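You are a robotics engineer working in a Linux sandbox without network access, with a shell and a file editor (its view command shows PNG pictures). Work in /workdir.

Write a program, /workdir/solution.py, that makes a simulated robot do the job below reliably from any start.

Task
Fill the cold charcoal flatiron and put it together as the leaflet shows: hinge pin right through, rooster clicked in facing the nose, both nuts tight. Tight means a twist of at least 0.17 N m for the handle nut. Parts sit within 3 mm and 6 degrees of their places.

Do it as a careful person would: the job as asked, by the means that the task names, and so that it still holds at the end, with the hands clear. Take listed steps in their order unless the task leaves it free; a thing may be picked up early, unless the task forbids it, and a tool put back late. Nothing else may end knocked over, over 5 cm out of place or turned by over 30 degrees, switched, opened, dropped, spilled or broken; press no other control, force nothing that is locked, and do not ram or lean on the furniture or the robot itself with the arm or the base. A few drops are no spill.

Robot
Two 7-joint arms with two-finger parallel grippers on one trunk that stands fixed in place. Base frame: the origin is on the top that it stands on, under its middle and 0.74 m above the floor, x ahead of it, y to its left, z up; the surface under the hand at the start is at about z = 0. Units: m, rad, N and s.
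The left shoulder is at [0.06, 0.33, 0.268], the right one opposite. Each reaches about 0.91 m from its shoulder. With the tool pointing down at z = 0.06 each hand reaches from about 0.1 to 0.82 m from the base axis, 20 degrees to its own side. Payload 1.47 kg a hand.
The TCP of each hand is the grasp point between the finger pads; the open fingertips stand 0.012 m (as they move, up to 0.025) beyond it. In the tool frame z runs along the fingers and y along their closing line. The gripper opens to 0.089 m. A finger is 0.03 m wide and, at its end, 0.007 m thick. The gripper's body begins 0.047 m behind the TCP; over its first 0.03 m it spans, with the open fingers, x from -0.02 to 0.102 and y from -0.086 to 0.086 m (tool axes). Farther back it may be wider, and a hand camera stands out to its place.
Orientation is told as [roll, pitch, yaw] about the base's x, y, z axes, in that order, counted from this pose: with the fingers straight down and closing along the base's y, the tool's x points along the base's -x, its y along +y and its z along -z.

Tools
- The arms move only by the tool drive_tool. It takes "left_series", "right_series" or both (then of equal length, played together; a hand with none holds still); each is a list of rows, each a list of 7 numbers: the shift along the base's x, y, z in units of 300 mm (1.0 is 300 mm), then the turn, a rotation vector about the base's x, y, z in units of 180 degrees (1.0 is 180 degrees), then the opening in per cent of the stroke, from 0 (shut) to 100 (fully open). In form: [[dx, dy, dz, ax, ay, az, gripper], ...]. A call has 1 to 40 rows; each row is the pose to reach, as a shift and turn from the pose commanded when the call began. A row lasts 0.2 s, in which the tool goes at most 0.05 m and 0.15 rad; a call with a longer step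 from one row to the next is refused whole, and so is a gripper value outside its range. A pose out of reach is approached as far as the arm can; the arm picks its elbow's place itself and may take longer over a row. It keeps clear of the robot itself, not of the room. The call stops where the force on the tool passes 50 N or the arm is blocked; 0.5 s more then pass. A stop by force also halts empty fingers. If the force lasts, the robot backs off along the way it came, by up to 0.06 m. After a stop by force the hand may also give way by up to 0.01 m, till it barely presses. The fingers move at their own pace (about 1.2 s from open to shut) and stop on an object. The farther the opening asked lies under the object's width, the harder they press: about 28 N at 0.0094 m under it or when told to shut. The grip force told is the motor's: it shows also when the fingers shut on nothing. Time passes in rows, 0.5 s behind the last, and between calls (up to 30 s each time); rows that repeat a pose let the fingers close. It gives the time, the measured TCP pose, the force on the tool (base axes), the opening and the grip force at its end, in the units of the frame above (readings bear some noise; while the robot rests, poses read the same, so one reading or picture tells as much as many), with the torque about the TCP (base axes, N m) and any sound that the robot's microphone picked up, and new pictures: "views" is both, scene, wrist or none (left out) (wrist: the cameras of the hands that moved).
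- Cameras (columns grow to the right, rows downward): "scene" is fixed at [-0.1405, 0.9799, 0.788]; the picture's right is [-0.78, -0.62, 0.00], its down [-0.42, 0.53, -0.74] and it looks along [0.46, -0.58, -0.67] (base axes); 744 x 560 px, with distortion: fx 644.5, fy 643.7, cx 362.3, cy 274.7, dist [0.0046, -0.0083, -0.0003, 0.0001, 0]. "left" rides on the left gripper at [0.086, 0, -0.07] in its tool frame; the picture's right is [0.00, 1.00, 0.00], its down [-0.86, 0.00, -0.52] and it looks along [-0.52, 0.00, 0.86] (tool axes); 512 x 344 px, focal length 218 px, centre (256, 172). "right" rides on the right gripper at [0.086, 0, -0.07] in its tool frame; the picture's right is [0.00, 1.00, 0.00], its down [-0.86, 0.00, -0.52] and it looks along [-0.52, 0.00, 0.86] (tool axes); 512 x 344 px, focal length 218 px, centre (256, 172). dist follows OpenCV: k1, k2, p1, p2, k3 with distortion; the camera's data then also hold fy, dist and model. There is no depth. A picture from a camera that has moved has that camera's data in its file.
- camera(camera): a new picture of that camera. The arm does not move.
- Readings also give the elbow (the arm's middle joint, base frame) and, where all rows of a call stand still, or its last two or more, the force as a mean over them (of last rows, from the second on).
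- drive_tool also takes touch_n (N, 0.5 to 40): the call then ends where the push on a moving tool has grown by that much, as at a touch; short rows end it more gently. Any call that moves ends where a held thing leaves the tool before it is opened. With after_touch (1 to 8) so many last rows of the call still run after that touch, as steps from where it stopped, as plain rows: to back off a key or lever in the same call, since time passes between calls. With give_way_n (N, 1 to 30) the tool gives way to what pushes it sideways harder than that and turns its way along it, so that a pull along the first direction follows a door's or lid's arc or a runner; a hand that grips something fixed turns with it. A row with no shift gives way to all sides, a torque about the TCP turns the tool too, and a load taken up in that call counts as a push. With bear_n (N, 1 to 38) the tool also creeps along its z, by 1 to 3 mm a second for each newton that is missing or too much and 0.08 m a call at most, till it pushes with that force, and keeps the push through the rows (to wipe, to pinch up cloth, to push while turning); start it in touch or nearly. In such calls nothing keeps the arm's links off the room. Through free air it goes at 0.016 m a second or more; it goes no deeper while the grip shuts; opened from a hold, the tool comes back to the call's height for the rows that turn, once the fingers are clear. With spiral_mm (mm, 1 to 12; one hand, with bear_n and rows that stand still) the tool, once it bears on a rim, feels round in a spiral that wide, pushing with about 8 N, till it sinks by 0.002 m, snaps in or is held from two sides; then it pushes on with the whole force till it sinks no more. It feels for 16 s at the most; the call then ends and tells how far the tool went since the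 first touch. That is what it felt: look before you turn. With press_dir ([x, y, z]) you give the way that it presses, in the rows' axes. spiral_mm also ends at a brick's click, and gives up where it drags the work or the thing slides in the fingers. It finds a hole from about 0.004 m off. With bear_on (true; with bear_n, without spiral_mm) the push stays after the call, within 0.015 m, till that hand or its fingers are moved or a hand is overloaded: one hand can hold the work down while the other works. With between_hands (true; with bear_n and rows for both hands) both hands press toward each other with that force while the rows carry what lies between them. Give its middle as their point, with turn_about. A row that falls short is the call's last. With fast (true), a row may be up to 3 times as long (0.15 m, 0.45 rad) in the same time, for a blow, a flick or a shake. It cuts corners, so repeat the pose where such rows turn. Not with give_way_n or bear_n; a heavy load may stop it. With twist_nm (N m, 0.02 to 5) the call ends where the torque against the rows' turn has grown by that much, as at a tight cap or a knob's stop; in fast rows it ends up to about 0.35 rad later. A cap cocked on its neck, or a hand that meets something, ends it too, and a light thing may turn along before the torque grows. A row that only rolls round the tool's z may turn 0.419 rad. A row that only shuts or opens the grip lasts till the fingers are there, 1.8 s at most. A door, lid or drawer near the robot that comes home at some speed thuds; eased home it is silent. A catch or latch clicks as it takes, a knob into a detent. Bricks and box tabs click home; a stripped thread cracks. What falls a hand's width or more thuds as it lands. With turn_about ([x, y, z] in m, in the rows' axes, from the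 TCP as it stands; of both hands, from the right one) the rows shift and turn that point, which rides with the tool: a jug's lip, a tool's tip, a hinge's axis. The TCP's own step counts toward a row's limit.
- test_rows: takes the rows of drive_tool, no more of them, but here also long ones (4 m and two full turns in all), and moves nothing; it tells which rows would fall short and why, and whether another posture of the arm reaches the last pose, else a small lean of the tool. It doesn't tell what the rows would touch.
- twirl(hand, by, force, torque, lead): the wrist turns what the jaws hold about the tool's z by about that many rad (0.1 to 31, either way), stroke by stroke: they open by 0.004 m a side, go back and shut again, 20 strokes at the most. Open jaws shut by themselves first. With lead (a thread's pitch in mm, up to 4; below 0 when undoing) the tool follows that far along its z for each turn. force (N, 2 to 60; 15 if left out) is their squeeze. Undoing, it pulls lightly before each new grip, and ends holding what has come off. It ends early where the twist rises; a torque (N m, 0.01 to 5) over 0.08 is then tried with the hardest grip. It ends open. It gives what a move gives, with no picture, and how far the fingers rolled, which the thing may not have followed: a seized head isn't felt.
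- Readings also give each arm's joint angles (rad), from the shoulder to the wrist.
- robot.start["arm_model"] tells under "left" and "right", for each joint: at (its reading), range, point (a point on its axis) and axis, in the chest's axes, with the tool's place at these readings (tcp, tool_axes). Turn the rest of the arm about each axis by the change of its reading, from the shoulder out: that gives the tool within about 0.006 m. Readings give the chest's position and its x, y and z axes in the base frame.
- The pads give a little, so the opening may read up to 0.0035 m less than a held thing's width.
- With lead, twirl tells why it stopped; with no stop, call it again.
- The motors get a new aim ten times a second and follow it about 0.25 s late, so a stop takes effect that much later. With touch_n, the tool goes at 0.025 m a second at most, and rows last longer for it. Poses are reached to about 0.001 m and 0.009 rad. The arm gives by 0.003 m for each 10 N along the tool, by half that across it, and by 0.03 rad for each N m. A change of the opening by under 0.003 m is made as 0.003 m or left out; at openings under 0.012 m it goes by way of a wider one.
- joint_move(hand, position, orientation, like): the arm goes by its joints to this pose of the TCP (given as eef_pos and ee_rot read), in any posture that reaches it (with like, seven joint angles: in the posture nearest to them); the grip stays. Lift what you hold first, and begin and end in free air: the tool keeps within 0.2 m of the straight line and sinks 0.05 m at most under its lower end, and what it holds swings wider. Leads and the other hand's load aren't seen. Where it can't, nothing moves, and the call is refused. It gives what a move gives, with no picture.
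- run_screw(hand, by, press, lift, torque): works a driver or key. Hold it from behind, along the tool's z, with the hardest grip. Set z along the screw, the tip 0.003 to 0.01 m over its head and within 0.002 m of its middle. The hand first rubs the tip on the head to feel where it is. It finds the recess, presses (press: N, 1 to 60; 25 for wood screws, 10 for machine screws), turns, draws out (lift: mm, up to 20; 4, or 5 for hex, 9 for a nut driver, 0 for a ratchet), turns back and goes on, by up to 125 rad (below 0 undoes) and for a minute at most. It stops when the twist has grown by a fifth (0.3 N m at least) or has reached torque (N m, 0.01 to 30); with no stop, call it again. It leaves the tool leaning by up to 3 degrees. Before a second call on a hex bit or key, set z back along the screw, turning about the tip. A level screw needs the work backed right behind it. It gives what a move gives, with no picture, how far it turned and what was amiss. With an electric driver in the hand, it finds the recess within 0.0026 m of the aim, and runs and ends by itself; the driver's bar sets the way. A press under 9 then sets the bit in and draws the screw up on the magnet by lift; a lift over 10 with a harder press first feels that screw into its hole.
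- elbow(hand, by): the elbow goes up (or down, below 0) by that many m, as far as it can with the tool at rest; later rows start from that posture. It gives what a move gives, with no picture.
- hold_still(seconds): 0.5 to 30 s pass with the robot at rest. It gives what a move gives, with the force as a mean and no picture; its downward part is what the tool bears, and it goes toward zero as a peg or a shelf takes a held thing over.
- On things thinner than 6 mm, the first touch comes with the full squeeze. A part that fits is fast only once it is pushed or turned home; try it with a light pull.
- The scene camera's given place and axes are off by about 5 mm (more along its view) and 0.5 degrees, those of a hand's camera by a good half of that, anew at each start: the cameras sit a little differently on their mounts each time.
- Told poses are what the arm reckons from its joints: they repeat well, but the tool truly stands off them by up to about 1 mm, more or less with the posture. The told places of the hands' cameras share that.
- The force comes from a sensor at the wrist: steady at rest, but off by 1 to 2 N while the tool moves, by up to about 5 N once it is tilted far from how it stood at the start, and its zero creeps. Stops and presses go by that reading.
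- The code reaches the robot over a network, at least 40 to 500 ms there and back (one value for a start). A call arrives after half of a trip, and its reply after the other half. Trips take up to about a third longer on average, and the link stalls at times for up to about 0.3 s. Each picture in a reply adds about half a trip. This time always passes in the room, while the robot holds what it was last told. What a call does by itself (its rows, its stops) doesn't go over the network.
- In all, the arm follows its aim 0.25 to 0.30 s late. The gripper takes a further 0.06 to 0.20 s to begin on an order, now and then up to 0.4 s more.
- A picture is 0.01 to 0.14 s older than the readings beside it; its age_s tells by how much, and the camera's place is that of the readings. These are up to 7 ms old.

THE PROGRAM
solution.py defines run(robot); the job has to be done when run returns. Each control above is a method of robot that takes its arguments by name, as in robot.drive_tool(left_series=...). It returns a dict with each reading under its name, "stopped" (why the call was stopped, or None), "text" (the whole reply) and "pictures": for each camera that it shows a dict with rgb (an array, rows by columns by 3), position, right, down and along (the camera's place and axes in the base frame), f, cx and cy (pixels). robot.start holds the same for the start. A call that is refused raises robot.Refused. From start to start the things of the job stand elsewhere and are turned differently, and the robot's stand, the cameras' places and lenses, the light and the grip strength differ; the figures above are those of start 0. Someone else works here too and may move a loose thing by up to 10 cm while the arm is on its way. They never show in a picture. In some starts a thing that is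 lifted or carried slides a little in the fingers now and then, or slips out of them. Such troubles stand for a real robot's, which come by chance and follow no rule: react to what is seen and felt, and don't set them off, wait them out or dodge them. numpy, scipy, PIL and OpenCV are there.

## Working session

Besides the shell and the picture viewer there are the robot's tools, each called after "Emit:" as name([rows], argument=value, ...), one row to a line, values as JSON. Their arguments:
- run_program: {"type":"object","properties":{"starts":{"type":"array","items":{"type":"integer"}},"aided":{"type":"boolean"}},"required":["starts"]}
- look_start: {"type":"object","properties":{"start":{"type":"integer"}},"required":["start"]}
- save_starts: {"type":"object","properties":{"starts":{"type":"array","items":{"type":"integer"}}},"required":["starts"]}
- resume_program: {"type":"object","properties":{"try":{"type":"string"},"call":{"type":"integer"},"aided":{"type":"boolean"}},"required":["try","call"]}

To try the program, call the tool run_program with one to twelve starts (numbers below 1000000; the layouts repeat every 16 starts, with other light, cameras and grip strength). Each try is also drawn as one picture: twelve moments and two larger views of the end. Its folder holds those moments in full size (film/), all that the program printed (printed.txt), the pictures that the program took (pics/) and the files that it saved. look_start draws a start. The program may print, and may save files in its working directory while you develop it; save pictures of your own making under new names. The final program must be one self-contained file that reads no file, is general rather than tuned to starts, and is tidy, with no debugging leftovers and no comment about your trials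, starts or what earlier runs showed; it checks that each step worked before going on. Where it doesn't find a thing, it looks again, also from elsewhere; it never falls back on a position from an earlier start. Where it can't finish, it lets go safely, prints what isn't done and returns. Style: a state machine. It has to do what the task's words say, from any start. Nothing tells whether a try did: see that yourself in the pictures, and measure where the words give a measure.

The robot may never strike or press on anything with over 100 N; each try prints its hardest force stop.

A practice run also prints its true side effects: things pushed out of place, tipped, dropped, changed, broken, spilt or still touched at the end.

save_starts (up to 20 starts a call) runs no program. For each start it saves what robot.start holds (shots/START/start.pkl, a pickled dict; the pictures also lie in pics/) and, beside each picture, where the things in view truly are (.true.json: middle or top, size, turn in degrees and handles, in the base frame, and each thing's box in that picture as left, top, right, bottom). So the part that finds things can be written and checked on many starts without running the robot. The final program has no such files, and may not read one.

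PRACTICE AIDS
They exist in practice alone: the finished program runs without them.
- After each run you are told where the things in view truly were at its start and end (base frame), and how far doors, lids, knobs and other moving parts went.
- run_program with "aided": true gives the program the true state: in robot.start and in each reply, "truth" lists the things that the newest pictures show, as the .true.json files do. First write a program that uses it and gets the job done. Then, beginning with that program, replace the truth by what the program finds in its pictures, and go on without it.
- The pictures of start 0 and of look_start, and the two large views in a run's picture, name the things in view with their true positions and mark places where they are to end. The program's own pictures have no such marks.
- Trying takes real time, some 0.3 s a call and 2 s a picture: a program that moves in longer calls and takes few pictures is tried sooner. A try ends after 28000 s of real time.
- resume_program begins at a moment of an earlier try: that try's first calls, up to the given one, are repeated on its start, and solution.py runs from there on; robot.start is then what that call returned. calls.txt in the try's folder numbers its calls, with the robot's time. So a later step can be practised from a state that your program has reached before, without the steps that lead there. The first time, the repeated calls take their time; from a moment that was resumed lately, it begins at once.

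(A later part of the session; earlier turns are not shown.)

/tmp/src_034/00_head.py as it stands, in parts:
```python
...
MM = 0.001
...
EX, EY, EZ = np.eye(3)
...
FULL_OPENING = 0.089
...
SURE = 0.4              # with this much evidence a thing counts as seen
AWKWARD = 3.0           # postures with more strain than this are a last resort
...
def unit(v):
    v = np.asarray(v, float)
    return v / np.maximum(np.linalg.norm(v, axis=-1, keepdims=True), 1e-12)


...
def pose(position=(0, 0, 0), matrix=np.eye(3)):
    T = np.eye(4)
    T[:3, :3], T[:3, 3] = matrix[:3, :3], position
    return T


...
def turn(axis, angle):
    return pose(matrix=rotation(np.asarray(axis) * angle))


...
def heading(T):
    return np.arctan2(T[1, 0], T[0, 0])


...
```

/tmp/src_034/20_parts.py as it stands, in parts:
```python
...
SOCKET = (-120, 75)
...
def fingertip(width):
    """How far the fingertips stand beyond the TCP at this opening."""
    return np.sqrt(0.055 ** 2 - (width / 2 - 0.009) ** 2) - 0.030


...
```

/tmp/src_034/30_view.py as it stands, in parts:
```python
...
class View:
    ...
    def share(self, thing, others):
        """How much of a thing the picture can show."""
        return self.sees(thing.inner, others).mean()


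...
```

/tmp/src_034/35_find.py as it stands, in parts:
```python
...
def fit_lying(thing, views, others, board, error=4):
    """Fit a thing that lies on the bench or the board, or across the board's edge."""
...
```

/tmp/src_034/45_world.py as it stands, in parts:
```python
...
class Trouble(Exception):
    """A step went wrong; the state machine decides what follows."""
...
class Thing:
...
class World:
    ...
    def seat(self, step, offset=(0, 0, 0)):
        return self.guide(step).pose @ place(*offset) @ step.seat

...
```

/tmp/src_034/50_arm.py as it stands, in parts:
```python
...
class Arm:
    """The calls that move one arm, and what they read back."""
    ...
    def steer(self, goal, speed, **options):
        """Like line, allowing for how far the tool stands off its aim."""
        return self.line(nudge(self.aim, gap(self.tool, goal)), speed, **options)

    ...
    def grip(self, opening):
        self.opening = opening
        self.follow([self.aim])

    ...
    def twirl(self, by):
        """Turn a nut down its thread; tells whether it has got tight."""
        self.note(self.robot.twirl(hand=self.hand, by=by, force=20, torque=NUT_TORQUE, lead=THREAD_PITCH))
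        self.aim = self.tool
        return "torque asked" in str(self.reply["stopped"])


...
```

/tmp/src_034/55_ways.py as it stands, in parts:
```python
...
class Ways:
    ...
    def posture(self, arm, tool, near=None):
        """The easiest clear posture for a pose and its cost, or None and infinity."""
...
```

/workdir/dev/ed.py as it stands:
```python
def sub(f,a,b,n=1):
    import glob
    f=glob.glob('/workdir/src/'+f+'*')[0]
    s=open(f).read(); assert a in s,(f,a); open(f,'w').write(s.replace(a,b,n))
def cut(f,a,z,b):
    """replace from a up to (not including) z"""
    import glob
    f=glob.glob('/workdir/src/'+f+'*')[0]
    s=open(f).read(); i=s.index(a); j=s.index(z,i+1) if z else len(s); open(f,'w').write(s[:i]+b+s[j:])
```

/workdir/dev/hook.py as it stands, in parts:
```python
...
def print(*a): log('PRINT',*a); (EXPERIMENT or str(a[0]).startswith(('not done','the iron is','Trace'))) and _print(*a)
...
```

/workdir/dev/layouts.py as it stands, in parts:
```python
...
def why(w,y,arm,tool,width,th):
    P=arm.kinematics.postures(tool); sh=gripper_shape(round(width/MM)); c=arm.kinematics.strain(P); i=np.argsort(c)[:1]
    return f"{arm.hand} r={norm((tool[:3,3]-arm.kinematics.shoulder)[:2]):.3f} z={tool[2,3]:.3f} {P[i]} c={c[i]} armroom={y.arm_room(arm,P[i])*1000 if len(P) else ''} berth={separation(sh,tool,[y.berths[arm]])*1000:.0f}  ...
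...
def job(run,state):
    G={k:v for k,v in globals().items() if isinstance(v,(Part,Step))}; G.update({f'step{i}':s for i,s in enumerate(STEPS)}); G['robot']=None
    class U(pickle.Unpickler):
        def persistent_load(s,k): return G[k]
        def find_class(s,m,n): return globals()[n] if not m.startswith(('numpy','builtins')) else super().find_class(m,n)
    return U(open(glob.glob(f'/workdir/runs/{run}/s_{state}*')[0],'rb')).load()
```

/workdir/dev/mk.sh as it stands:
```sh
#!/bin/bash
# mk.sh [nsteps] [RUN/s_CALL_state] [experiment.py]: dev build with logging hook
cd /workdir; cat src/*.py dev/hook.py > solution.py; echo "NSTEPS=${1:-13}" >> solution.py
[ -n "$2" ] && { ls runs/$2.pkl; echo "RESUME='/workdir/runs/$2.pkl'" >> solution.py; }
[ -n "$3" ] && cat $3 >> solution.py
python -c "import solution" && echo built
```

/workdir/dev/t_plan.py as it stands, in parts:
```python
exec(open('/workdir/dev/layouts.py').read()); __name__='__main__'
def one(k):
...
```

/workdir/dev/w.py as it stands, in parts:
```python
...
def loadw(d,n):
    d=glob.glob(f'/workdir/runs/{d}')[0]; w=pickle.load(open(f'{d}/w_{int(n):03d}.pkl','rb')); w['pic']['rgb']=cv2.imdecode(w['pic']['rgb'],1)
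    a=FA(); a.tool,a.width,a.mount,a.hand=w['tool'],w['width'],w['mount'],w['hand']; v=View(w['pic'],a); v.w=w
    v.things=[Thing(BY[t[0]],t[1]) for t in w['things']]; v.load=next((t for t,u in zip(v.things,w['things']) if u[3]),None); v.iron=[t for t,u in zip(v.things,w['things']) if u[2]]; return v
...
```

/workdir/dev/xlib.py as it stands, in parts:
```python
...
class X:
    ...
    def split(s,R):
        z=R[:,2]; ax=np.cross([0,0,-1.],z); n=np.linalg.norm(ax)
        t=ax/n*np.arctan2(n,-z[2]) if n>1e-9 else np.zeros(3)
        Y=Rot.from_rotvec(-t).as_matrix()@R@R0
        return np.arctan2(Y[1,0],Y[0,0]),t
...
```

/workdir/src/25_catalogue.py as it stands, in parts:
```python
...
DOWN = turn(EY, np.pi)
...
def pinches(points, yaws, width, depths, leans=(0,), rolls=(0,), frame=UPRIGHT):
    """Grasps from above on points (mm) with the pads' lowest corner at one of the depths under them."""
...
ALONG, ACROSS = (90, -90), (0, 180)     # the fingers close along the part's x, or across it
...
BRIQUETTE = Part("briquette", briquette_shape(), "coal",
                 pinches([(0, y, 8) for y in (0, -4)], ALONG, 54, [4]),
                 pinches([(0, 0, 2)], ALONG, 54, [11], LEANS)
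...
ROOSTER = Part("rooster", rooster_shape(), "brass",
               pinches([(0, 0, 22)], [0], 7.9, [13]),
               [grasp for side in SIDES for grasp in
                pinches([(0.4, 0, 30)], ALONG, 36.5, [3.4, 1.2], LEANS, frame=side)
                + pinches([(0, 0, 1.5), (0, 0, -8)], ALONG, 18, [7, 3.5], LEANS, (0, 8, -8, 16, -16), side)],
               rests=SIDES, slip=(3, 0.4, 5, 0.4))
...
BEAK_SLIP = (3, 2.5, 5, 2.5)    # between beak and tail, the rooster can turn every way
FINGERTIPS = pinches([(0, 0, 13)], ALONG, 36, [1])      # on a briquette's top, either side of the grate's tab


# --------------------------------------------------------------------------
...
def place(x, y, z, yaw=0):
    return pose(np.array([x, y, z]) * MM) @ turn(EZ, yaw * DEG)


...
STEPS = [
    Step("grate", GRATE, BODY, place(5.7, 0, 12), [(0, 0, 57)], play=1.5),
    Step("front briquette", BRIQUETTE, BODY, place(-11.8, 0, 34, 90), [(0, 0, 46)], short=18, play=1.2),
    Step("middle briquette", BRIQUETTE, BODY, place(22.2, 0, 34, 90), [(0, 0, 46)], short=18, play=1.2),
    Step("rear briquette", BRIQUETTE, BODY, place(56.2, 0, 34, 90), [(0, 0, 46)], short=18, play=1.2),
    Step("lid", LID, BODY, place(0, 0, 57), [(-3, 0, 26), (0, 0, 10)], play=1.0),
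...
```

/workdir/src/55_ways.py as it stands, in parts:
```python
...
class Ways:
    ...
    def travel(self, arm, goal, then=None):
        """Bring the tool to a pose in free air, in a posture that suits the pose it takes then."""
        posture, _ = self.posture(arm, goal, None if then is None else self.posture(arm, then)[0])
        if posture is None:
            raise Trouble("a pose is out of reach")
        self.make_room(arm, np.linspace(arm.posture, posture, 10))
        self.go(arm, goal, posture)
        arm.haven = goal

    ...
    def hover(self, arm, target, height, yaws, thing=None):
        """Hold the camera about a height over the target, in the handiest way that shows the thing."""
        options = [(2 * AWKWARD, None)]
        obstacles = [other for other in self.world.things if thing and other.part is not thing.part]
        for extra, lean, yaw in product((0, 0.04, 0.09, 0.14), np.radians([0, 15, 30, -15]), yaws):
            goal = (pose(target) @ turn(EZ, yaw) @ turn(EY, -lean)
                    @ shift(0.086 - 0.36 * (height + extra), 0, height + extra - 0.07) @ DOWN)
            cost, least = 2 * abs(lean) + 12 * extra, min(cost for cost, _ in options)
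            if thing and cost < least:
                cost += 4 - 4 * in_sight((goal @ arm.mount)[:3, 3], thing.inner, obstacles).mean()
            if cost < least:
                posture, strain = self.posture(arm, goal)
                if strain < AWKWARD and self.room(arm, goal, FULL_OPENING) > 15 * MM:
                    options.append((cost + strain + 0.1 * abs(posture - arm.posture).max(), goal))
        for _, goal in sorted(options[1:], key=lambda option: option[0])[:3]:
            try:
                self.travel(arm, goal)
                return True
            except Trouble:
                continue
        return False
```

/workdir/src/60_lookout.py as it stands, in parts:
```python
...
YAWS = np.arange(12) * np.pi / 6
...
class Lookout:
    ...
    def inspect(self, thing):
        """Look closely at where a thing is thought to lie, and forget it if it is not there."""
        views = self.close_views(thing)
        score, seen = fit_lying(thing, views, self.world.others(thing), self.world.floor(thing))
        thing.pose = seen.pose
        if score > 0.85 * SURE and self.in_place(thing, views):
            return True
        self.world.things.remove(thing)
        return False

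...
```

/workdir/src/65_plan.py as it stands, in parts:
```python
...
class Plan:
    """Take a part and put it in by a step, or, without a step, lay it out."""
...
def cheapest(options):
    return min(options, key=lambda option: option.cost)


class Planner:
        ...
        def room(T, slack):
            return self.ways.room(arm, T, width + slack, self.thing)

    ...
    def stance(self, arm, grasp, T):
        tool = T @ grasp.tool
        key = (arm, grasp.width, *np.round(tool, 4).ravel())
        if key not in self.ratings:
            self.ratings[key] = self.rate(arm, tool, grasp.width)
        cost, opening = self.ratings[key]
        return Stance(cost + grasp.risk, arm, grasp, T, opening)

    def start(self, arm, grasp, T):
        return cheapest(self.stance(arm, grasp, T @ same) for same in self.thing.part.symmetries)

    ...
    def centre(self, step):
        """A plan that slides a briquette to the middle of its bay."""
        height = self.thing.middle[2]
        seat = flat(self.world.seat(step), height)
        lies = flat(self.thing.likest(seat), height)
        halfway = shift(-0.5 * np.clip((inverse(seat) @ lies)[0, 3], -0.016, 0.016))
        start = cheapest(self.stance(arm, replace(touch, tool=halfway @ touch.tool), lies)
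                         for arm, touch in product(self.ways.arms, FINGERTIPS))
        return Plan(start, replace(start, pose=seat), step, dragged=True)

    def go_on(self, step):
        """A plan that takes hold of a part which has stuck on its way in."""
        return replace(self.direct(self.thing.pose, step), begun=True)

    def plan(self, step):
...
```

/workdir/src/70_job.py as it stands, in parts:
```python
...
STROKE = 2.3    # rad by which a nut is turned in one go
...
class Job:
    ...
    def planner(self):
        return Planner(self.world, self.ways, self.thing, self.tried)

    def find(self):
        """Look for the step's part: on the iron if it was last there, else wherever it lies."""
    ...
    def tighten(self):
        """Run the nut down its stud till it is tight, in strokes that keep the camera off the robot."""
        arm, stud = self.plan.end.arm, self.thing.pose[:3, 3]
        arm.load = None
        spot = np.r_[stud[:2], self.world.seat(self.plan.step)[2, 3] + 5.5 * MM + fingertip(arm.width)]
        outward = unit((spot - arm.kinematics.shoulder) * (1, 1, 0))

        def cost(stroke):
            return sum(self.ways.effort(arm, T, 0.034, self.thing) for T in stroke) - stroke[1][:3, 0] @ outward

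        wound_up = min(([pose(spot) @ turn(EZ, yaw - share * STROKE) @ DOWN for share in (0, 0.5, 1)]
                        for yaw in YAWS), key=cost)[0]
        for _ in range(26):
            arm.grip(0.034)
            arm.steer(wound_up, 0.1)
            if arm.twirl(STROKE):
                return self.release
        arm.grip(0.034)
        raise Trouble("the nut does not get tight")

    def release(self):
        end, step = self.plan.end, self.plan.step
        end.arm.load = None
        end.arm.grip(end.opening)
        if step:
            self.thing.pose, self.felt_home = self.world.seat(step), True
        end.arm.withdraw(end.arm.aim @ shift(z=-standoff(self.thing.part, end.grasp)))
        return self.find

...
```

```bash
cd /workdir && sed -n 389,397p runs/035_start40/calls.txt | cut -c1-260; grep -n "SURE =" src/*.py; for s in 36 37 39 40 41 43 44 46; do echo -n "$s: "; grep -E "plan left (front|middle|rear) br|FITTED (front|middle|rear) br" runs/035_start$s/log.txt | sed 's/.*plan left \(.\).*open \([0-9,]*\).*/\1 \2/; s/.*False \[ *[-0-9.]* *\([-0-9.]*\).*/(\1)/' | tr '\n' ' '; echo; done; python dev/w.py 035_start37 88 94 95 -z
```

```text
389 669.7 s hold_still
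390 671.3 s drive_tool
391 673.0 s drive_tool
392 674.9 s drive_tool
393 676.5 s joint_move
394 678.1 s drive_tool
395 679.6 s drive_tool
396 684.8 s joint_move
397 686.1 s drive_tool
src/00_head.py:21:SURE = 0.4              # with this much evidence a thing counts as seen
36: f 76,57 (-1.) (0.4) m 76,60 (-0.6) r 76,60 (-1.) 
37: f 76,57 (0.7) m 76,60 (0.2) r 76,60 (0.2) 
39: f 76,57 (0.6) (-0.7) m 76,60 (0.2) r 76,60 (0.4) (-0.6) 
40: f 76,57 (1.1) (-0.6) m 76,60 (-0.5) r 76,60 (-0.1) 
41: (0.9) m 76,60 (1.8) (-0.2) r 76,60 (0.4) 
43: f 76,57 (-0.9) m 76,60 (-0.2) r 76,60 (-0.2) 
44: f 76,57 (6.7) (0.7) m 76,60 (0.1) r 76,60 (0.6) (-1.) 
46: f 76,57 (1.3) m 76,60 (0.) r 76,60 (-0.4) 
```

View /tmp/a.png

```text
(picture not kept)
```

```bash
cd /workdir; grep "^394" runs/035_start40/log.txt | head -1 | cut -c150-; cat > /tmp/t1.py <<'EOF'
exec(open('/workdir/dev/layouts.py').read())
np.set_printoptions(precision=3,suppress=True)
j=job('035_start40','391_find'); w,y,th=j.world,j.ways,j.thing; a=y.arms[0]
print('now',a.posture,a.tool[:3,3],a.tool[:3,2],a.width,'other',y.arms[1].tool[:3,3],y.arms[1].posture)
class Stop(Exception): pass
n=[0]
def lines(s,*g):
    print(s.hand,'lines',[(T[:3,3],T[:3,2],T[:3,0]) for T in g]); n[0]+=1
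    if n[0]==2:
        for T in g: print(why(w,y,s,T,s.width,None))
        raise Stop
    return True
def swing(s,q,T): print(s.hand,'swing',q,T[:3,3]); return True
Arm.lines=lines; Arm.swing=swing
try: j.find()
except Stop: pass
j=job('035_start40','394_recover'); a=j.ways.arms[0]; print(a.posture,a.tool[:3,3]); print(a.reply['text'][:900])
EOF
python /tmp/t1.py; grep -h " inspect " runs/03[45]*/log.txt | awk '{n=$5; if(n=="heat"||n=="hinge"){r=$7;s=$8}else{r=$6;s=$7}; k=n" "r; if(!(k in lo)||s<lo[k])lo[k]=s; if(s>hi[k])hi[k]=s; c[k]++} END{for(k in c)print k,c[k],lo[k],hi[k]}' | sort; cat src/35_find.py | sed -n '/def fit_lying/,$p'
```

```text
anded pose is now the mea F [-3.2, 0.8, 5.0] z 0.1927 w 0.0385
now [ 0.81  -0.253  0.281  2.632 -0.197  1.312 -1.967] [0.204 0.172 0.125] [-0.025  0.572 -0.82 ] 0.0375 other [ 0.4  -0.33  0.31] [ 0.105 -0.476 -0.086  2.257 -0.037  1.361  0.038]
left lines [(array([0.205, 0.172, 0.249]), array([-0.023,  0.573, -0.819]), array([-1.   , -0.016,  0.017])), (array([0.205, 0.172, 0.249]), array([-0.023,  0.573, -0.819]), array([-1.   , -0.016,  0.017]))]
left swing [ 0.604 -0.96  -0.085  2.704 -0.07   1.396 -1.527] [0.252 0.228 0.249]
left lines [(array([0.252, 0.228, 0.249]), array([ 0.,  0., -1.]), array([-0.5  , -0.866, -0.   ])), (array([0.252, 0.228, 0.17 ]), array([ 0.,  0., -1.]), array([-0.5  , -0.866, -0.   ]))]
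left r=0.218 z=0.249 [[ 0.604 -0.96  -0.085  2.704 -0.07   1.396 -1.527]] c=[0.004] armroom=[199.763] berth=30 [] low 224.8
left r=0.218 z=0.170 [[ 0.593 -0.929 -0.103  2.916 -0.09   1.153 -1.527]] c=[0.004] armroom=[120.939] berth=30 [('lid', -2.5)] low 145.9
briquette False 2 0.05 0.3
briquette True 70 0.46 0.67
grate False 1 0.06 0.06
grate True 23 0.68 0.83
handle True 16 0.65 0.8
heat True 17 0.68 0.79
hinge True 16 0.37 0.52
lid True 16 0.54 0.68
nut True 35 0.52 0.66
rooster False 4 0.02 0.35
rooster True 52 0.4 0.61
def fit_lying(thing, views, others, board, error=4):
    """Fit a thing that lies on the bench or the board, or across the board's edge."""
    shape = thing.part.shape
    yaw = min(12, 1.3 * error * MM / shape.radius / DEG)
    level, guesses = levelled(thing), []
    for dx, dy in [(0, 0)] + [d * np.array(way) for d in (3, 7) for way in ((1, 0), (-1, 0), (0, 1), (0, -1))]:
        guess = shift(-dx * MM, -dy * MM) @ settled(shape, shift(dx * MM, dy * MM) @ level, board)
        if all(apart(guess, T, 0.02) > 3 * MM for T in guesses):
            guesses.append(guess)
    if all(apart(thing.pose, T, 0.02) > 3 * MM for T in guesses):
        guesses.append(thing.pose)
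    results = []
    for guess in guesses:
        even = guess is not thing.pose and norm(gap(guess, level)[3:]) < 0.5 * DEG
        rise, tilt = (0.3, 0.5) if even else (4, 10) if board and board.pose[2, 3] > 5 * MM else (1.5, 4)
        result = fit(Thing(thing.part, guess), views, others, leeway((error, error, rise), (tilt, tilt, yaw)))
        floating = (apply(result.pose, shape.skin)[:, 2] - ground(apply(result.pose, shape.skin), board)).min()
        results.append((evidence(result, views, others) + 0.025 * even - min(0.04, 10 * abs(floating)), result))
    return max(results, key=lambda result: result[0])


DIRECTIONS = 8


def plan_maps(views, others, points, tint):
    """Over a grid of points: edges by direction, then the likeness to a tint, as the views agree."""
    maps = np.zeros((DIRECTIONS + 1, *points.shape[:2]), np.float32)
    total = np.full(points.shape[:2], 0.3, np.float32)
    for view in views:
        uv, rays = view.project(points), (view.eye[:3, 3] - points).astype(np.float32)
        weight = cv2.erode(sample(view.clear, uv), None) * rays[..., 2] ** 4 / (rays ** 2).sum(-1) ** 3
        if weight.max() > 0.2:
            coarse = cv2.resize(points, None, fx=0.15, fy=0.15)
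            seen = view.sees(coarse.reshape(-1, 3), others).reshape(coarse.shape[:2])
            weight *= cv2.resize(np.float32(seen), weight.shape[::-1])
            plan = sample(view.contrast, uv)
            dx, dy = cv2.Sobel(plan, -1, 0, 1, scale=1 / 8), cv2.Sobel(plan, -1, 1, 0, scale=1 / 8)
            cosine, sine = (dx * dx - dy * dy).sum(-1), 2 * (dx * dy).sum(-1)
            power = np.hypot(cosine, sine) + 1e-6
            sure = weight * power / (power + 12 + cv2.blur(power, (5, 5)))
            for i, angle in enumerate(np.float32(np.arange(DIRECTIONS) * 2 * np.pi / DIRECTIONS)):
                maps[i] += sure * np.maximum(0, (cosine * np.cos(angle) + sine * np.sin(angle)) / power) ** 2
            maps[-1] += weight * view.likeness(tint, uv)
            total += weight
    maps = np.uint8(255 * maps / total)
    return [cv2.dilate(edges, np.ones((2, 2), np.uint8)) for edges in maps[:-1]] + [maps[-1]]


def proposals(part, rest, views, others, board, low, high):
    """Poses within a box of the bench at which the part may lie, the likeliest first."""
    shape = part.shape
    lying = shift(z=-lowest(shape, rest)) @ rest
    cell = np.clip(shape.radius / 28, 1.6 * MM, 6 * MM)
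    eye = apply(inverse(lying), 10 * EZ)
    edge = shape.facing(eye)
    edge = edge[~shape.hides(eye, shape.points[edge])]
    tangents = shape.tangents[edge] @ lying[:3, :3].T
    shares = np.cumsum(shape.weights[edge] * np.hypot(*tangents.T[:2]))
    some = np.searchsorted(shares, (np.arange(70) + 0.5) / 70 * shares[-1])
    marks = apply(lying, np.r_[shape.points[edge[some]], shape.inner[:20]])
    normals = np.arctan2(tangents[some, 0], -tangents[some, 1])
    marks[70:, 2] = np.median(marks[:70, 2])
    layer = np.round((marks[:, 2] - marks[-1, 2]) / (4 * cell))

    margin = int(np.hypot(*marks.T[:2]).max() / cell) + 2
    size = np.ceil((np.subtract(high, low)) / cell).astype(int)
    cells = np.moveaxis(np.mgrid[-margin:size[0] + margin, -margin:size[1] + margin], 0, -1)
    grid = np.dstack([low + cells * cell, np.zeros(cells.shape[:2])])
    grid[..., 2] = cv2.blur(ground(grid, board, fittings=False), (margin, margin))
    maps = {k: plan_maps(views, others, grid + EZ * marks[layer == k, 2].mean(), part.tint) for k in set(layer)}

    alike = sum(abs((rest @ same)[2, :3] - rest[2, :3]).max() < 1e-6 for same in part.symmetries)
    yaws = np.linspace(0, 2 * np.pi / alike, int(3.5 * margin / alike) + 1, endpoint=False)
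    best, best_yaw = np.zeros(size, np.float32), np.zeros(size)
    for yaw in yaws:
        corners = np.round(apply(turn(EZ, yaw), marks)[:, :2] / cell).astype(int) + margin
        channels = [*(np.round((normals + yaw) / np.pi * DIRECTIONS).astype(int) % DIRECTIONS), *[DIRECTIONS] * 20]
        sums = np.zeros((2, *size), np.uint16)
        for (x, y), k, channel in zip(corners, layer, channels):
            sums[channel // DIRECTIONS] += maps[k][channel][x:x + size[0], y:y + size[1]]
        score = sums[0] * np.minimum(sums[1], np.float32(0.65 * 20 * 255))
        best_yaw[score > best] = yaw
        best = np.maximum(best, score)
    while best.any():
        x, y = np.unravel_index(best.argmax(), size)
        yield pose(grid[x + margin, y + margin]) @ turn(EZ, best_yaw[x, y]) @ lying
        cv2.circle(best, (int(y), int(x)), int(0.6 * margin), 0, -1)


def best_views(thing, views, others, count=3):
    """The nearest views that show most of a thing."""
    merits = [view.share(thing, others) ** 2 / norm(view.eye[:3, 3] - thing.middle) ** 2 for view in views]
    return [views[i] for i in np.argsort(merits)[::-1][:count]]


def overlapping(thing, others):
    return any((other.part.shape.distance(apply(inverse(other.pose), thing.inner)) < 2 * MM).mean() > 0.3
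               for other in others if other.part is not BOARD)


def search(part, views, others, board, low, high, rests):
    """Sightings (evidence, thing) of a part within a box of the bench, the best first."""
    found = []
    for rest in rests:
        guesses = (Thing(part, T) for T in islice(proposals(part, rest, views, others, board, low, high), 60))
        fresh = (guess for guess in guesses
                 if not overlapping(guess, others + [thing for score, thing in found if score > SURE]))
        for guess in islice(fresh, 9):
            near = best_views(guess, views, others)
            score, thing = fit_lying(guess, near, others, board)
            found.append((score * min(1, 1.1 * max(view.share(thing, others) for view in near)), thing))
    distinct = []
    for score, thing in sorted(found, key=lambda sighting: -sighting[0]):
        if not overlapping(thing, others + [known for _, known in distinct]):
            distinct.append((score, thing))
    return distinctTraceback (most recent call last):
  File "/workdir/src/55_ways.py", line 156, in swing
    return arm.arrived(arm.lines(up, out) and arm.swing(last, back) and arm.lines(over, goal))
                                                                        ~~~~~~~~~^^^^^^^^^^^^
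  File "/tmp/t1.py", line 11, in lines
    raise Stop
x.Stop

During handling of the above exception, another exception occurred:

Traceback (most recent call last):
  File "/tmp/t1.py", line 15, in <module>
    try: j.find()
         ~~~~~~^^
  File "/workdir/src/70_job.py", line 75, in find
    and self.lookout.see_fitted(thing, step, self.felt_home)):
        ~~~~~~~~~~~~~~~~~~~~~~~^^^^^^^^^^^^^^^^^^^^^^^^^^^^^
  File "/workdir/src/60_lookout.py", line 182, in see_fitted
    views, others = self.close_views(Thing(thing.part, self.world.seat(step))), self.world.others(thing)
                    ~~~~~~~~~~~~~~~~^^^^^^^^^^^^^^^^^^^^^^^^^^^^^^^^^^^^^^^^^^
  File "/workdir/src/60_lookout.py", line 38, in close_views
    views = self.views_of(thing.middle, CLOSE, 2, yaws, thing) or self.views_of(thing.middle, CLOSE, thing=thing)
            ~~~~~~~~~~~~~^^^^^^^^^^^^^^^^^^^^^^^^^^^^^^^^^^^^^
  File "/workdir/src/60_lookout.py", line 26, in views_of
    while len(views) < count and self.ways.hover(arm, target, height, yaws, thing):
                                 ~~~~~~~~~~~~~~~^^^^^^^^^^^^^^^^^^^^^^^^^^^^^^^^^^
  File "/workdir/src/55_ways.py", line 176, in hover
    self.travel(arm, goal)
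    ~~~~~~~~~~~^^^^^^^^^^^
  File "/workdir/src/55_ways.py", line 125, in travel
    self.go(arm, goal, posture)
    ~~~~~~~^^^^^^^^^^^^^^^^^^^^
  File "/workdir/src/55_ways.py", line 131, in go
    if move(arm, goal, posture, detour):
       ~~~~^^^^^^^^^^^^^^^^^^^^^^^^^^^^
  File "/workdir/src/55_ways.py", line 157, in swing
    except self.robot.Refused:
           ^^^^^^^^^^^^^^^^^^
AttributeError: 'NoneType' object has no attribute 'Refused'
```

```bash
cd /workdir && cat src/40_kin.py | sed -n 1,93p; cat > /tmp/t1.py <<'EOF'
exec(open('/workdir/dev/layouts.py').read())
np.set_printoptions(precision=2,suppress=True)
# evidence of a standing rooster in the empty block
for run,ns in (('035_start37',(87,88)),('034_start22',(172,173)),('034_start22',(174,175)),('034_start20',(82,83)),('034_start16',(96,97))):
    V=[loadw(run,n) for n in ns]; T=V[1].things; board=T[1]
    out=[]
    for yaw in range(0,360,60):
        th=Thing(ROOSTER,board.pose@place(*SOCKET,33,yaw)); out.append(fit_lying(th,V,T,board)[0])
    print(run,[round(float(v.share(th,T)),2) for v in V],np.array(out))
EOF
python /tmp/t1.py; grep -h "inspect briquette False" runs/03[45]*/log.txt
```

```text
# --------------------------------------------------------------------------
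# Arm kinematics
# --------------------------------------------------------------------------

def turns(axis, angles):
    """One rotation matrix about the axis for each angle."""
    K = np.cross(np.eye(3), axis)
    angles = np.asarray(angles)[:, None, None]
    return np.eye(3) + np.sin(angles) * K + (1 - np.cos(angles)) * (K @ K)


def times(matrices, vectors):
    return (matrices @ np.asarray(vectors)[..., None])[..., 0]


def angle_about(axis, start, end):
    return np.arctan2(np.cross(start, end) @ axis,
                      (start * end).sum(-1) - (start @ axis) * (end @ axis))


def two_angles(outer, inner, start, end, branch):
    """Turns about two crossed axes that bring start to end; NaN where there are none."""
    known = (end @ outer)[..., None] * outer + (start @ inner)[..., None] * inner
    rest = (end * end).sum(-1) - (known * known).sum(-1)
    side = branch * np.sqrt(np.where(rest >= 0, rest, np.nan))
    between = known + side[:, None] * np.cross(outer, inner)
    return angle_about(outer, between, end), angle_about(inner, start, between)


class Kinematics:
    """Forward and closed-form inverse kinematics from the robot's own arm model."""

    def __init__(self, reading, hand):
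        model = reading["arm_model"][hand]
        chest = pose(reading["chest position"], np.array(reading["chest axes"]).T)
        self.rest = np.array(model["at"])
        self.low, self.high = np.array(model["range"]).T
        self.pivots = apply(chest, model["point"])
        self.axes = unit(model["axis"] @ chest[:3, :3].T)
        self.tool = chest @ pose(model["tcp"], np.array(model["tool_axes"]).T)
        self.shoulder = self.pivots[0]

    def links(self, postures):
        """For each posture the motions of the seven links, then the tool's pose."""
        postures = np.atleast_2d(postures)
        frames = [np.tile(np.eye(4), (len(postures), 1, 1))]
        for axis, pivot, angles in zip(self.axes, self.pivots, (postures - self.rest).T):
            step = frames[0].copy()
            step[:, :3, :3] = turns(axis, angles)
            step[:, :3, 3] = pivot - step[:, :3, :3] @ pivot
            frames.append(frames[-1] @ step)
        return np.stack(frames[1:] + [frames[-1] @ self.tool], axis=1)

    def postures(self, tool):
        """The postures with elbow and wrist unflipped that reach a pose, sampled along the last joint."""
        a, wrist = self.axes, self.pivots[4]
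        last, wrist_branch, shoulder_branch = (g.ravel() for g in np.meshgrid(
            np.linspace(self.low[6], self.high[6], 141) - self.rest[6], (1, -1), (1, -1)))
        whole = tool @ inverse(self.tool)
        R6 = whole[:3, :3] @ turns(a[6], -last)
        reach = apply(whole, self.pivots[6]) + times(R6, wrist - self.pivots[6]) - self.shoulder
        upper, fore = self.shoulder - self.pivots[3], wrist - self.pivots[3]
        cosine = (upper @ upper + fore @ fore - (reach ** 2).sum(1)) / (2 * norm(upper) * norm(fore))
        folded = angle_about(a[3], fore, upper)
        q4 = folded - np.sign(folded) * np.arccos(np.where(abs(cosine) < 1, cosine, np.nan))
        seen = times(turns(a[3], -q4), upper) - fore
        q5, q6 = two_angles(a[4], a[5], times(R6.transpose(0, 2, 1), -reach), seen, wrist_branch)
        R3 = R6 @ (turns(a[3], q4) @ turns(a[4], q5) @ turns(a[5], q6)).transpose(0, 2, 1)
        q1, q2 = two_angles(a[0], a[1], a[2], times(R3, a[2]), shoulder_branch)
        remainder = (turns(a[0], q1) @ turns(a[1], q2)).transpose(0, 2, 1) @ R3
        q3 = angle_about(a[2], a[1], times(remainder, a[1]))
        middle = (self.low + self.high) / 2
        q = middle + wrap(np.c_[q1, q2, q3, q4, q5, q6, last] + self.rest - middle)
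        return q[((q > self.low) & (q < self.high)).all(1) & (abs(q[:, 2:5]) < (1.7, FOLD_LIMIT, 1.7)).all(1)]

    def balls(self, postures):
        """Points along the elbow, forearm and wrist, for each posture."""
        links = self.links(postures)
        elbow, wrist, flange = (times(links[:, i, :3, :3], self.pivots[i]) + links[:, i, :3, 3] for i in (3, 4, 6))
        forearm, tool_axis = times(links[:, 3, :3, :3], self.axes[4]), links[:, 7, :3, 2]
        bend = wrist + forearm * ((elbow - wrist) * forearm).sum(1, keepdims=True)
        return np.stack([elbow, *np.linspace(bend, wrist, 5), flange - 0.097 * tool_axis,
                         flange - 0.03 * tool_axis], axis=1)

    def strain(self, postures):
        """How awkward each posture is: elbow out, wrist twisted, joints near their ends.

        The elbow is best a little to the side to which it has to swing when the arm folds up."""
        margin = np.minimum(postures - self.low, self.high - postures)
        return (1.5 * (postures[:, 2] + 0.12) ** 2 + 0.4 * postures[:, 4] ** 2
                + np.maximum(0, 1 - margin / 0.25) ** 2 @ (4, 4, 4, 0.7, 4, 4, 5))
035_start37 [0.0, 0.88] [0.02 0.03 0.06 0.02 0.02 0.03]
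034_start22 [0.0, 0.0] [-0.   -0.   -0.   -0.   -0.01 -0.  ]
034_start22 [0.88, 0.1] [0.02 0.02 0.02 0.03 0.03 0.03]
034_start20 [0.0, 0.0] [-0.   -0.    0.   -0.01 -0.   -0.  ]
034_start16 [0.88, 0.88] [0.02 0.01 0.04 0.02 0.01 0.04]
170 287s   v38 inspect briquette False 0.3 [186.  146.6  12. ] TRUE d=[   4.  -136.4    0. ] yaw 90/-178 tilt 1/60
189 313s   v41 inspect briquette False 0.05 [261.4 507.4  20.9] TRUE d=[-39.6  86.4  -0.1] yaw 83/0 tilt 0/0
```

```bash
cd /workdir && ls runs/035_start40 | grep tighten; dev/L 035_start40 660 675 | cut -c1-150; grep " tw " runs/035_start40/log.txt | sed -n '27p;34p;35p;45p'; cat > /tmp/t1.py <<'EOF'
exec(open('/workdir/dev/layouts.py').read())
np.set_printoptions(precision=2,suppress=True)
f=sorted(glob.glob('/workdir/runs/035_start40/s_*tighten.pkl'))[0].split('/s_')[1]
j=job('035_start40',f); w,y,th=j.world,j.ways,j.thing; arm=y.arms[0]
print(arm.posture,arm.kinematics.axes[6],arm.kinematics.tool[:3,2])
stud=th.pose[:3,3]; spot = np.r_[stud[:2], w.seat(j.plan.step)[2, 3] + 5.5 * MM + fingertip(arm.width)]
for yaw in YAWS: print(round(yaw,2),why(w,y,arm,pose(spot)@turn(EZ,yaw)@DOWN,.034,th))
EOF
python /tmp/t1.py
```

```text
s_667_tighten.pkl
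s_762_tighten.pkl
s_839_tighten.pkl
661 v121 load [0.5, 0.5, 0.5] [0 0 0.][0 0 0.] w 0.0248 TRUE d=[ 0.5 0.3 -0.1] yaw -90/157 tilt 0/1
661 v121 guide [0.46, 0.48] [-0.1 -0.1 0 ][0 0 0.] TRUE d=[ 0.3 1.2 -0.7] yaw -90/-90 tilt 0/0
664 v122 load [0.42, 0.41, 0.13] [0.3 0.1 0 ][0 0 0.] w 0.0248 TRUE d=[-0.3 0 -0.1] yaw -90/157 tilt 0/1
664 v122 guide [0.5, 0.51] [0 0 0.][0 0 0.] TRUE d=[ 0.2 1.2 -0.7] yaw -90/-90 tilt 0/0
666 touch F [-0.5, -0.4, 0.5] z 0.1906 w 0.0245
667 IN front nut (0, 0, 24) calls 3 [-0.1 -0.3 5.9][ 0.3 0 0 ] F [-0.8 -0.1 0.4]
667 TIGHTEN front nut 
669 drive_tool left hand OOR: row 13 (row 13: joint 2, 7 at its end (1 is at the shoulder); short by 0.001 m and 0.087 rad) F [-0.5, 0.2, -0.3] z 0.18
670 twirl fingers rolled: 0.0; stopped: the arm has no room for the strokes F [-0.2, 0.1, -0.4] z 0.1897 w 0.0248
670 tw [1.56, -2.02, -0.71, 2.78, -0.87, 2.27, -3.06] [242.3 338.7 189.7]
672 drive_tool left hand OOR: row 1 (row 1: joint 2, 7 at its end (1 is at the shoulder); short by 0.002 m and 0.122 rad) F [-0.1, 0.1, -0.3] z 0.1905
673 twirl fingers rolled: 0.0; stopped: the arm has no room for the strokes F [1.5, 0.7, -0.2] z 0.1904 w 0.0248
673 tw [1.57, -2.0, -0.71, 2.78, -0.87, 2.27, -3.07] [242.3 337.6 190.4]
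675 drive_tool left hand OOR: row 1 (row 1: joint 2, 7 at its end (1 is at the shoulder); short by 0.002 m and 0.122 rad) F [-0.3, 0.4, -0.3] z 0.1915
765 1455s     tw [0.56, -1.29, -0.5, 2.92, -0.48, 1.48, -0.8] [241.9 340.3 186.5]
786 1550s     tw [0.31, -1.19, -0.31, 2.93, -0.29, 1.39, -1.0] [242.2 340.4 187.3]
789 1564s     tw [0.31, -1.2, -0.31, 2.94, -0.29, 1.39, -1.01] [241.9 340.7 186.4]
860 1779s     tw [0.66, -1.07, -0.22, 2.91, -0.2, 1.29, -1.16] [241.8 248.5 186.5]
[ 0.41 -1.24 -0.38  2.93 -0.36  1.43 -2.29] [-0. -0.  1.] [ 0.  0. -1.]
0.0 left r=0.182 z=0.187 [[ 0.43 -1.23 -0.4   2.93 -0.38  1.43 -2.79]] c=[0.18] armroom=[138.21] berth=6 [] low 162.7
0.52 left r=0.182 z=0.187 [[ 0.06 -1.15 -0.1   2.95 -0.09  1.34 -2.57]] c=[0.02] armroom=[138.21] berth=11 [] low 162.7
1.05 left r=0.182 z=0.187 [[ 0.06 -1.15 -0.1   2.95 -0.09  1.34 -2.05]] c=[0.02] armroom=[138.21] berth=30 [] low 162.7
1.57 left r=0.182 z=0.187 [[ 0.06 -1.15 -0.1   2.95 -0.09  1.34 -1.53]] c=[0.02] armroom=[138.21] berth=30 [] low 162.7
2.09 left r=0.182 z=0.187 [[ 0.06 -1.15 -0.1   2.95 -0.09  1.34 -1.  ]] c=[0.02] armroom=[138.21] berth=30 [] low 162.7
2.62 left r=0.182 z=0.187 [[ 0.06 -1.15 -0.1   2.95 -0.09  1.34 -0.48]] c=[0.02] armroom=[138.21] berth=30 [] low 162.7
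3.14 left r=0.182 z=0.187 [[ 0.06 -1.15 -0.1   2.95 -0.09  1.34  0.04]] c=[0.02] armroom=[138.21] berth=30 [] low 162.7
3.67 left r=0.182 z=0.187 [[ 0.06 -1.15 -0.1   2.95 -0.09  1.34  0.57]] c=[0.02] armroom=[138.21] berth=30 [] low 162.7
4.19 left r=0.182 z=0.187 [[ 0.06 -1.15 -0.1   2.95 -0.09  1.34  1.09]] c=[0.02] armroom=[138.21] berth=30 [] low 162.7
4.71 left r=0.182 z=0.187 [[ 0.06 -1.15 -0.1   2.95 -0.09  1.34  1.61]] c=[0.02] armroom=[138.21] berth=30 [] low 162.7
5.24 left r=0.182 z=0.187 [[ 0.06 -1.15 -0.1   2.95 -0.09  1.34  2.14]] c=[0.02] armroom=[138.21] berth=30 [] low 162.7
5.76 left r=0.182 z=0.187 [[ 0.06 -1.15 -0.1   2.95 -0.09  1.34  2.66]] c=[0.02] armroom=[138.21] berth=24 [] low 162.7
```

```bash
cd /workdir && cat > /tmp/e.py <<'EOF'
exec(open('/workdir/dev/ed.py').read())
cut('70','        outward = unit((spot','        for _ in range(26)','''        outward = pose(spot) @ turn(EZ, heading(arm.tool @ DOWN) - arm.posture[6]) @ DOWN
        arm.grip(0.034)
        arm.steer(outward, 0.1)
''')
sub('70','''            arm.grip(0.034)
            arm.steer(wound_up, 0.1)
            if arm.twirl(STROKE):
                return self.release
        arm.grip(0.034)
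''','''            arm.steer(outward @ turn(EZ, -STROKE / 2), 0.1)
            if arm.twirl(STROKE):
                return self.release
            arm.grip(0.034)
''')
sub('55','''if strain < AWKWARD and self.room(arm, goal, FULL_OPENING) > 15 * MM:''','''if strain < AWKWARD and all(self.room(arm, goal, w) > 15 * MM for w in (0, 0.045, FULL_OPENING)):''')
sub('55','''        if posture is None:
            raise Trouble("a pose is out of reach")''','''        if posture is None or self.room(arm, goal, arm.width, arm.load) < -MM:
            raise Trouble("a pose is out of reach")''')
sub('60','if score > 0.85 * SURE and self.in_place','if score > (0.55 if thing.part.tint == "brass" else 0.85) * SURE and self.in_place')
sub('25','pinches([(0, y, 8) for y in (0, -4)], ALONG, 54, [4])','pinches([(0, y, 8) for y in (0, -4, -10)], ALONG, 54, [4])')
cut('25','FINGERTIPS =','\n\n\n','''FINGERTIPS = pinches([(0, 0, 13)], ALONG, 36, [1])      # on a briquette's top, either side of the grate's tab
SHUT_TIPS = pinches([(0, y, 13) for y in (-6, 6)], ALONG, 0, [1], rolls=(0, 5, -5))
''')
cut('65','        start = cheapest(self.stance(arm, replace(touch','    def go_on','''
        def sliding(arm, touch):
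            touch = replace(touch, tool=halfway @ touch.tool)
            return Plan(self.stance(arm, touch, lies), self.stance(arm, touch, seat), step, dragged=True)

        plan = cheapest(sliding(*how) for how in product(self.ways.arms, FINGERTIPS))
        return plan if plan.cost < np.inf else cheapest(sliding(*how) for how in product(self.ways.arms, SHUT_TIPS))

''')
EOF
python /tmp/e.py; cat > /tmp/t1.py <<'EOF'
exec(open('/workdir/dev/layouts.py').read())
np.set_printoptions(precision=2,suppress=True)
j=job('035_start35','194_choose'); w,y,th=j.world,j.ways,j.thing
for step in STEPS[1:4]:
    o=[]
    for dx,dy in ((0,-12),(0,-9),(0,-5),(0,-2),(-3,0),(3,0),(0,2),(0,5),(0,9),(0,12)):
        th.pose=w.seat(step,(dx,dy,0)); p=j.planner().centre(step); o.append(f"{p.start.grasp.width*1000:.0f}:{p.cost:.0f}")
    print(step.name,o)
j=job('035_start35','161_choose'); p=j.planner().plan(STEPS[1]); print(p.start.cost,p.end.cost,p.end.opening,p.start.grasp.tool[:3,3]*1000)
EOF
python /tmp/t1.py
```

```text
front briquette ['0:3', '0:3', '0:2', '36:17', '0:2', '36:15', '36:17', '0:2', '0:3', '0:3']
middle briquette ['36:15', '36:10', '36:8', '36:6', '36:6', '36:6', '36:6', '36:8', '36:10', '36:15']
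rear briquette ['36:11', '36:10', '36:4', '36:4', '36:2', '36:3', '36:4', '36:4', '36:10', '36:11']
0.1426292469761783 5.965595560445784 0.057 [ -0.   -10.    25.97]
```

```bash
cd /workdir && cat > /tmp/e.py <<'EOF'
exec(open('/workdir/dev/ed.py').read())
sub('25','for y in (0, -4, -10)]','for y in (0, -10)]')
cut('25','FINGERTIPS =','\n\n\n','''# On a briquette's top: either side of the grate's tab or, where that is too cramped, shut.
FINGERTIPS = pinches([(0, 0, 13)], ALONG, 36, [1]) + [
    replace(touch, risk=5.5) for touch in pinches([(0, -6, 13), (0, 6, 13)], ALONG, 0, [1], rolls=(0, 5, -5))]''')
cut('65','''
        def sliding(arm, touch):''','    def go_on','''        touches = [replace(touch, tool=halfway @ touch.tool) for touch in FINGERTIPS]
        return cheapest(Plan(self.stance(arm, touch, lies), self.stance(arm, touch, seat), step, dragged=True)
                        for arm, touch in product(self.ways.arms, touches))

''')
sub('70','end.arm.grip(end.opening)','end.arm.grip(max(end.opening, end.grasp.width + 6 * MM) if step else end.opening)')
EOF
python /tmp/e.py; python /tmp/t1.py; dev/mk.sh 4 035_start42/s_174_choose
```

```text
front briquette ['0:14', '0:14', '0:13', '0:13', '0:13', '0:15', '0:13', '0:13', '0:14', '0:14']
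middle briquette ['0:13', '36:10', '36:8', '36:6', '36:6', '36:6', '36:6', '36:8', '36:10', '0:13']
rear briquette ['36:11', '36:10', '36:4', '36:4', '36:2', '36:3', '36:4', '36:4', '36:10', '36:11']
0.1426292469761783 5.965595560445784 0.057 [ -0.   -10.    25.97]
runs/035_start42/s_174_choose.pkl
built
```

Emit:
resume_program(try="035_start42", call=174, aided=true)

```text
start 42: the program ran to its end; ended at 618 s after 228 calls; force stops 0; side effects: none; picture: runs/036_start42/film.png
truly, at the start (base frame, m): fire grate middle [0.158, 0.59, 0.025], turned 78.0 degrees; charcoal briquette middle [0.257, 0.582, 0.021], turned 154.0 degrees; charcoal briquette middle [0.397, 0.399, 0.021], turned 156.0 degrees; charcoal briquette middle [0.099, 0.428, 0.012], turned -47.0 degrees; flatiron lid middle [0.182, 0.034, 0.061], turned -135.0 degrees; hinge pin middle [0.372, 0.145, 0.026], turned -90.0 degrees; heat shield middle [0.393, 0.255, 0.015], turned -74.0 degrees; wooden handle middle [0.327, 0.025, 0.02], turned -90.0 degrees; rooster latch middle [0.364, 0.496, 0.017], turned -35.0 degrees; handle nut middle [0.44, 0.094, 0.011], turned 145.0 degrees; handle nut middle [0.499, -0.048, 0.007], turned 168.0 degrees; flatiron body middle [0.242, 0.299, 0.05], turned -90.0 degrees; charcoal flatiron leaflet middle [0.574, 0.308, 0.133], turned -90.0 degrees; charcoal flatiron work board middle [0.292, 0.3, 0.017], turned -90.0 degrees
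truly, at the end (base frame, m): fire grate middle [0.241, 0.294, 0.039], turned -90.0 degrees; charcoal briquette middle [0.242, 0.312, 0.043], turned 90.0 degrees; charcoal briquette middle [0.242, 0.242, 0.043], turned 90.0 degrees; charcoal briquette middle [0.242, 0.278, 0.043], turned 90.0 degrees; flatiron lid middle [0.182, 0.034, 0.061], turned -135.0 degrees; hinge pin middle [0.372, 0.145, 0.026], turned -90.0 degrees; heat shield middle [0.393, 0.255, 0.015], turned -74.0 degrees; wooden handle middle [0.327, 0.025, 0.02], turned -90.0 degrees; rooster latch middle [0.364, 0.496, 0.017], turned -35.0 degrees; handle nut middle [0.44, 0.094, 0.011], turned 146.0 degrees; handle nut middle [0.499, -0.048, 0.007], turned 168.0 degrees; folded green pouch middle [0.21, 0.9, 0.009], turned -86.0 degrees
the iron is put together
```

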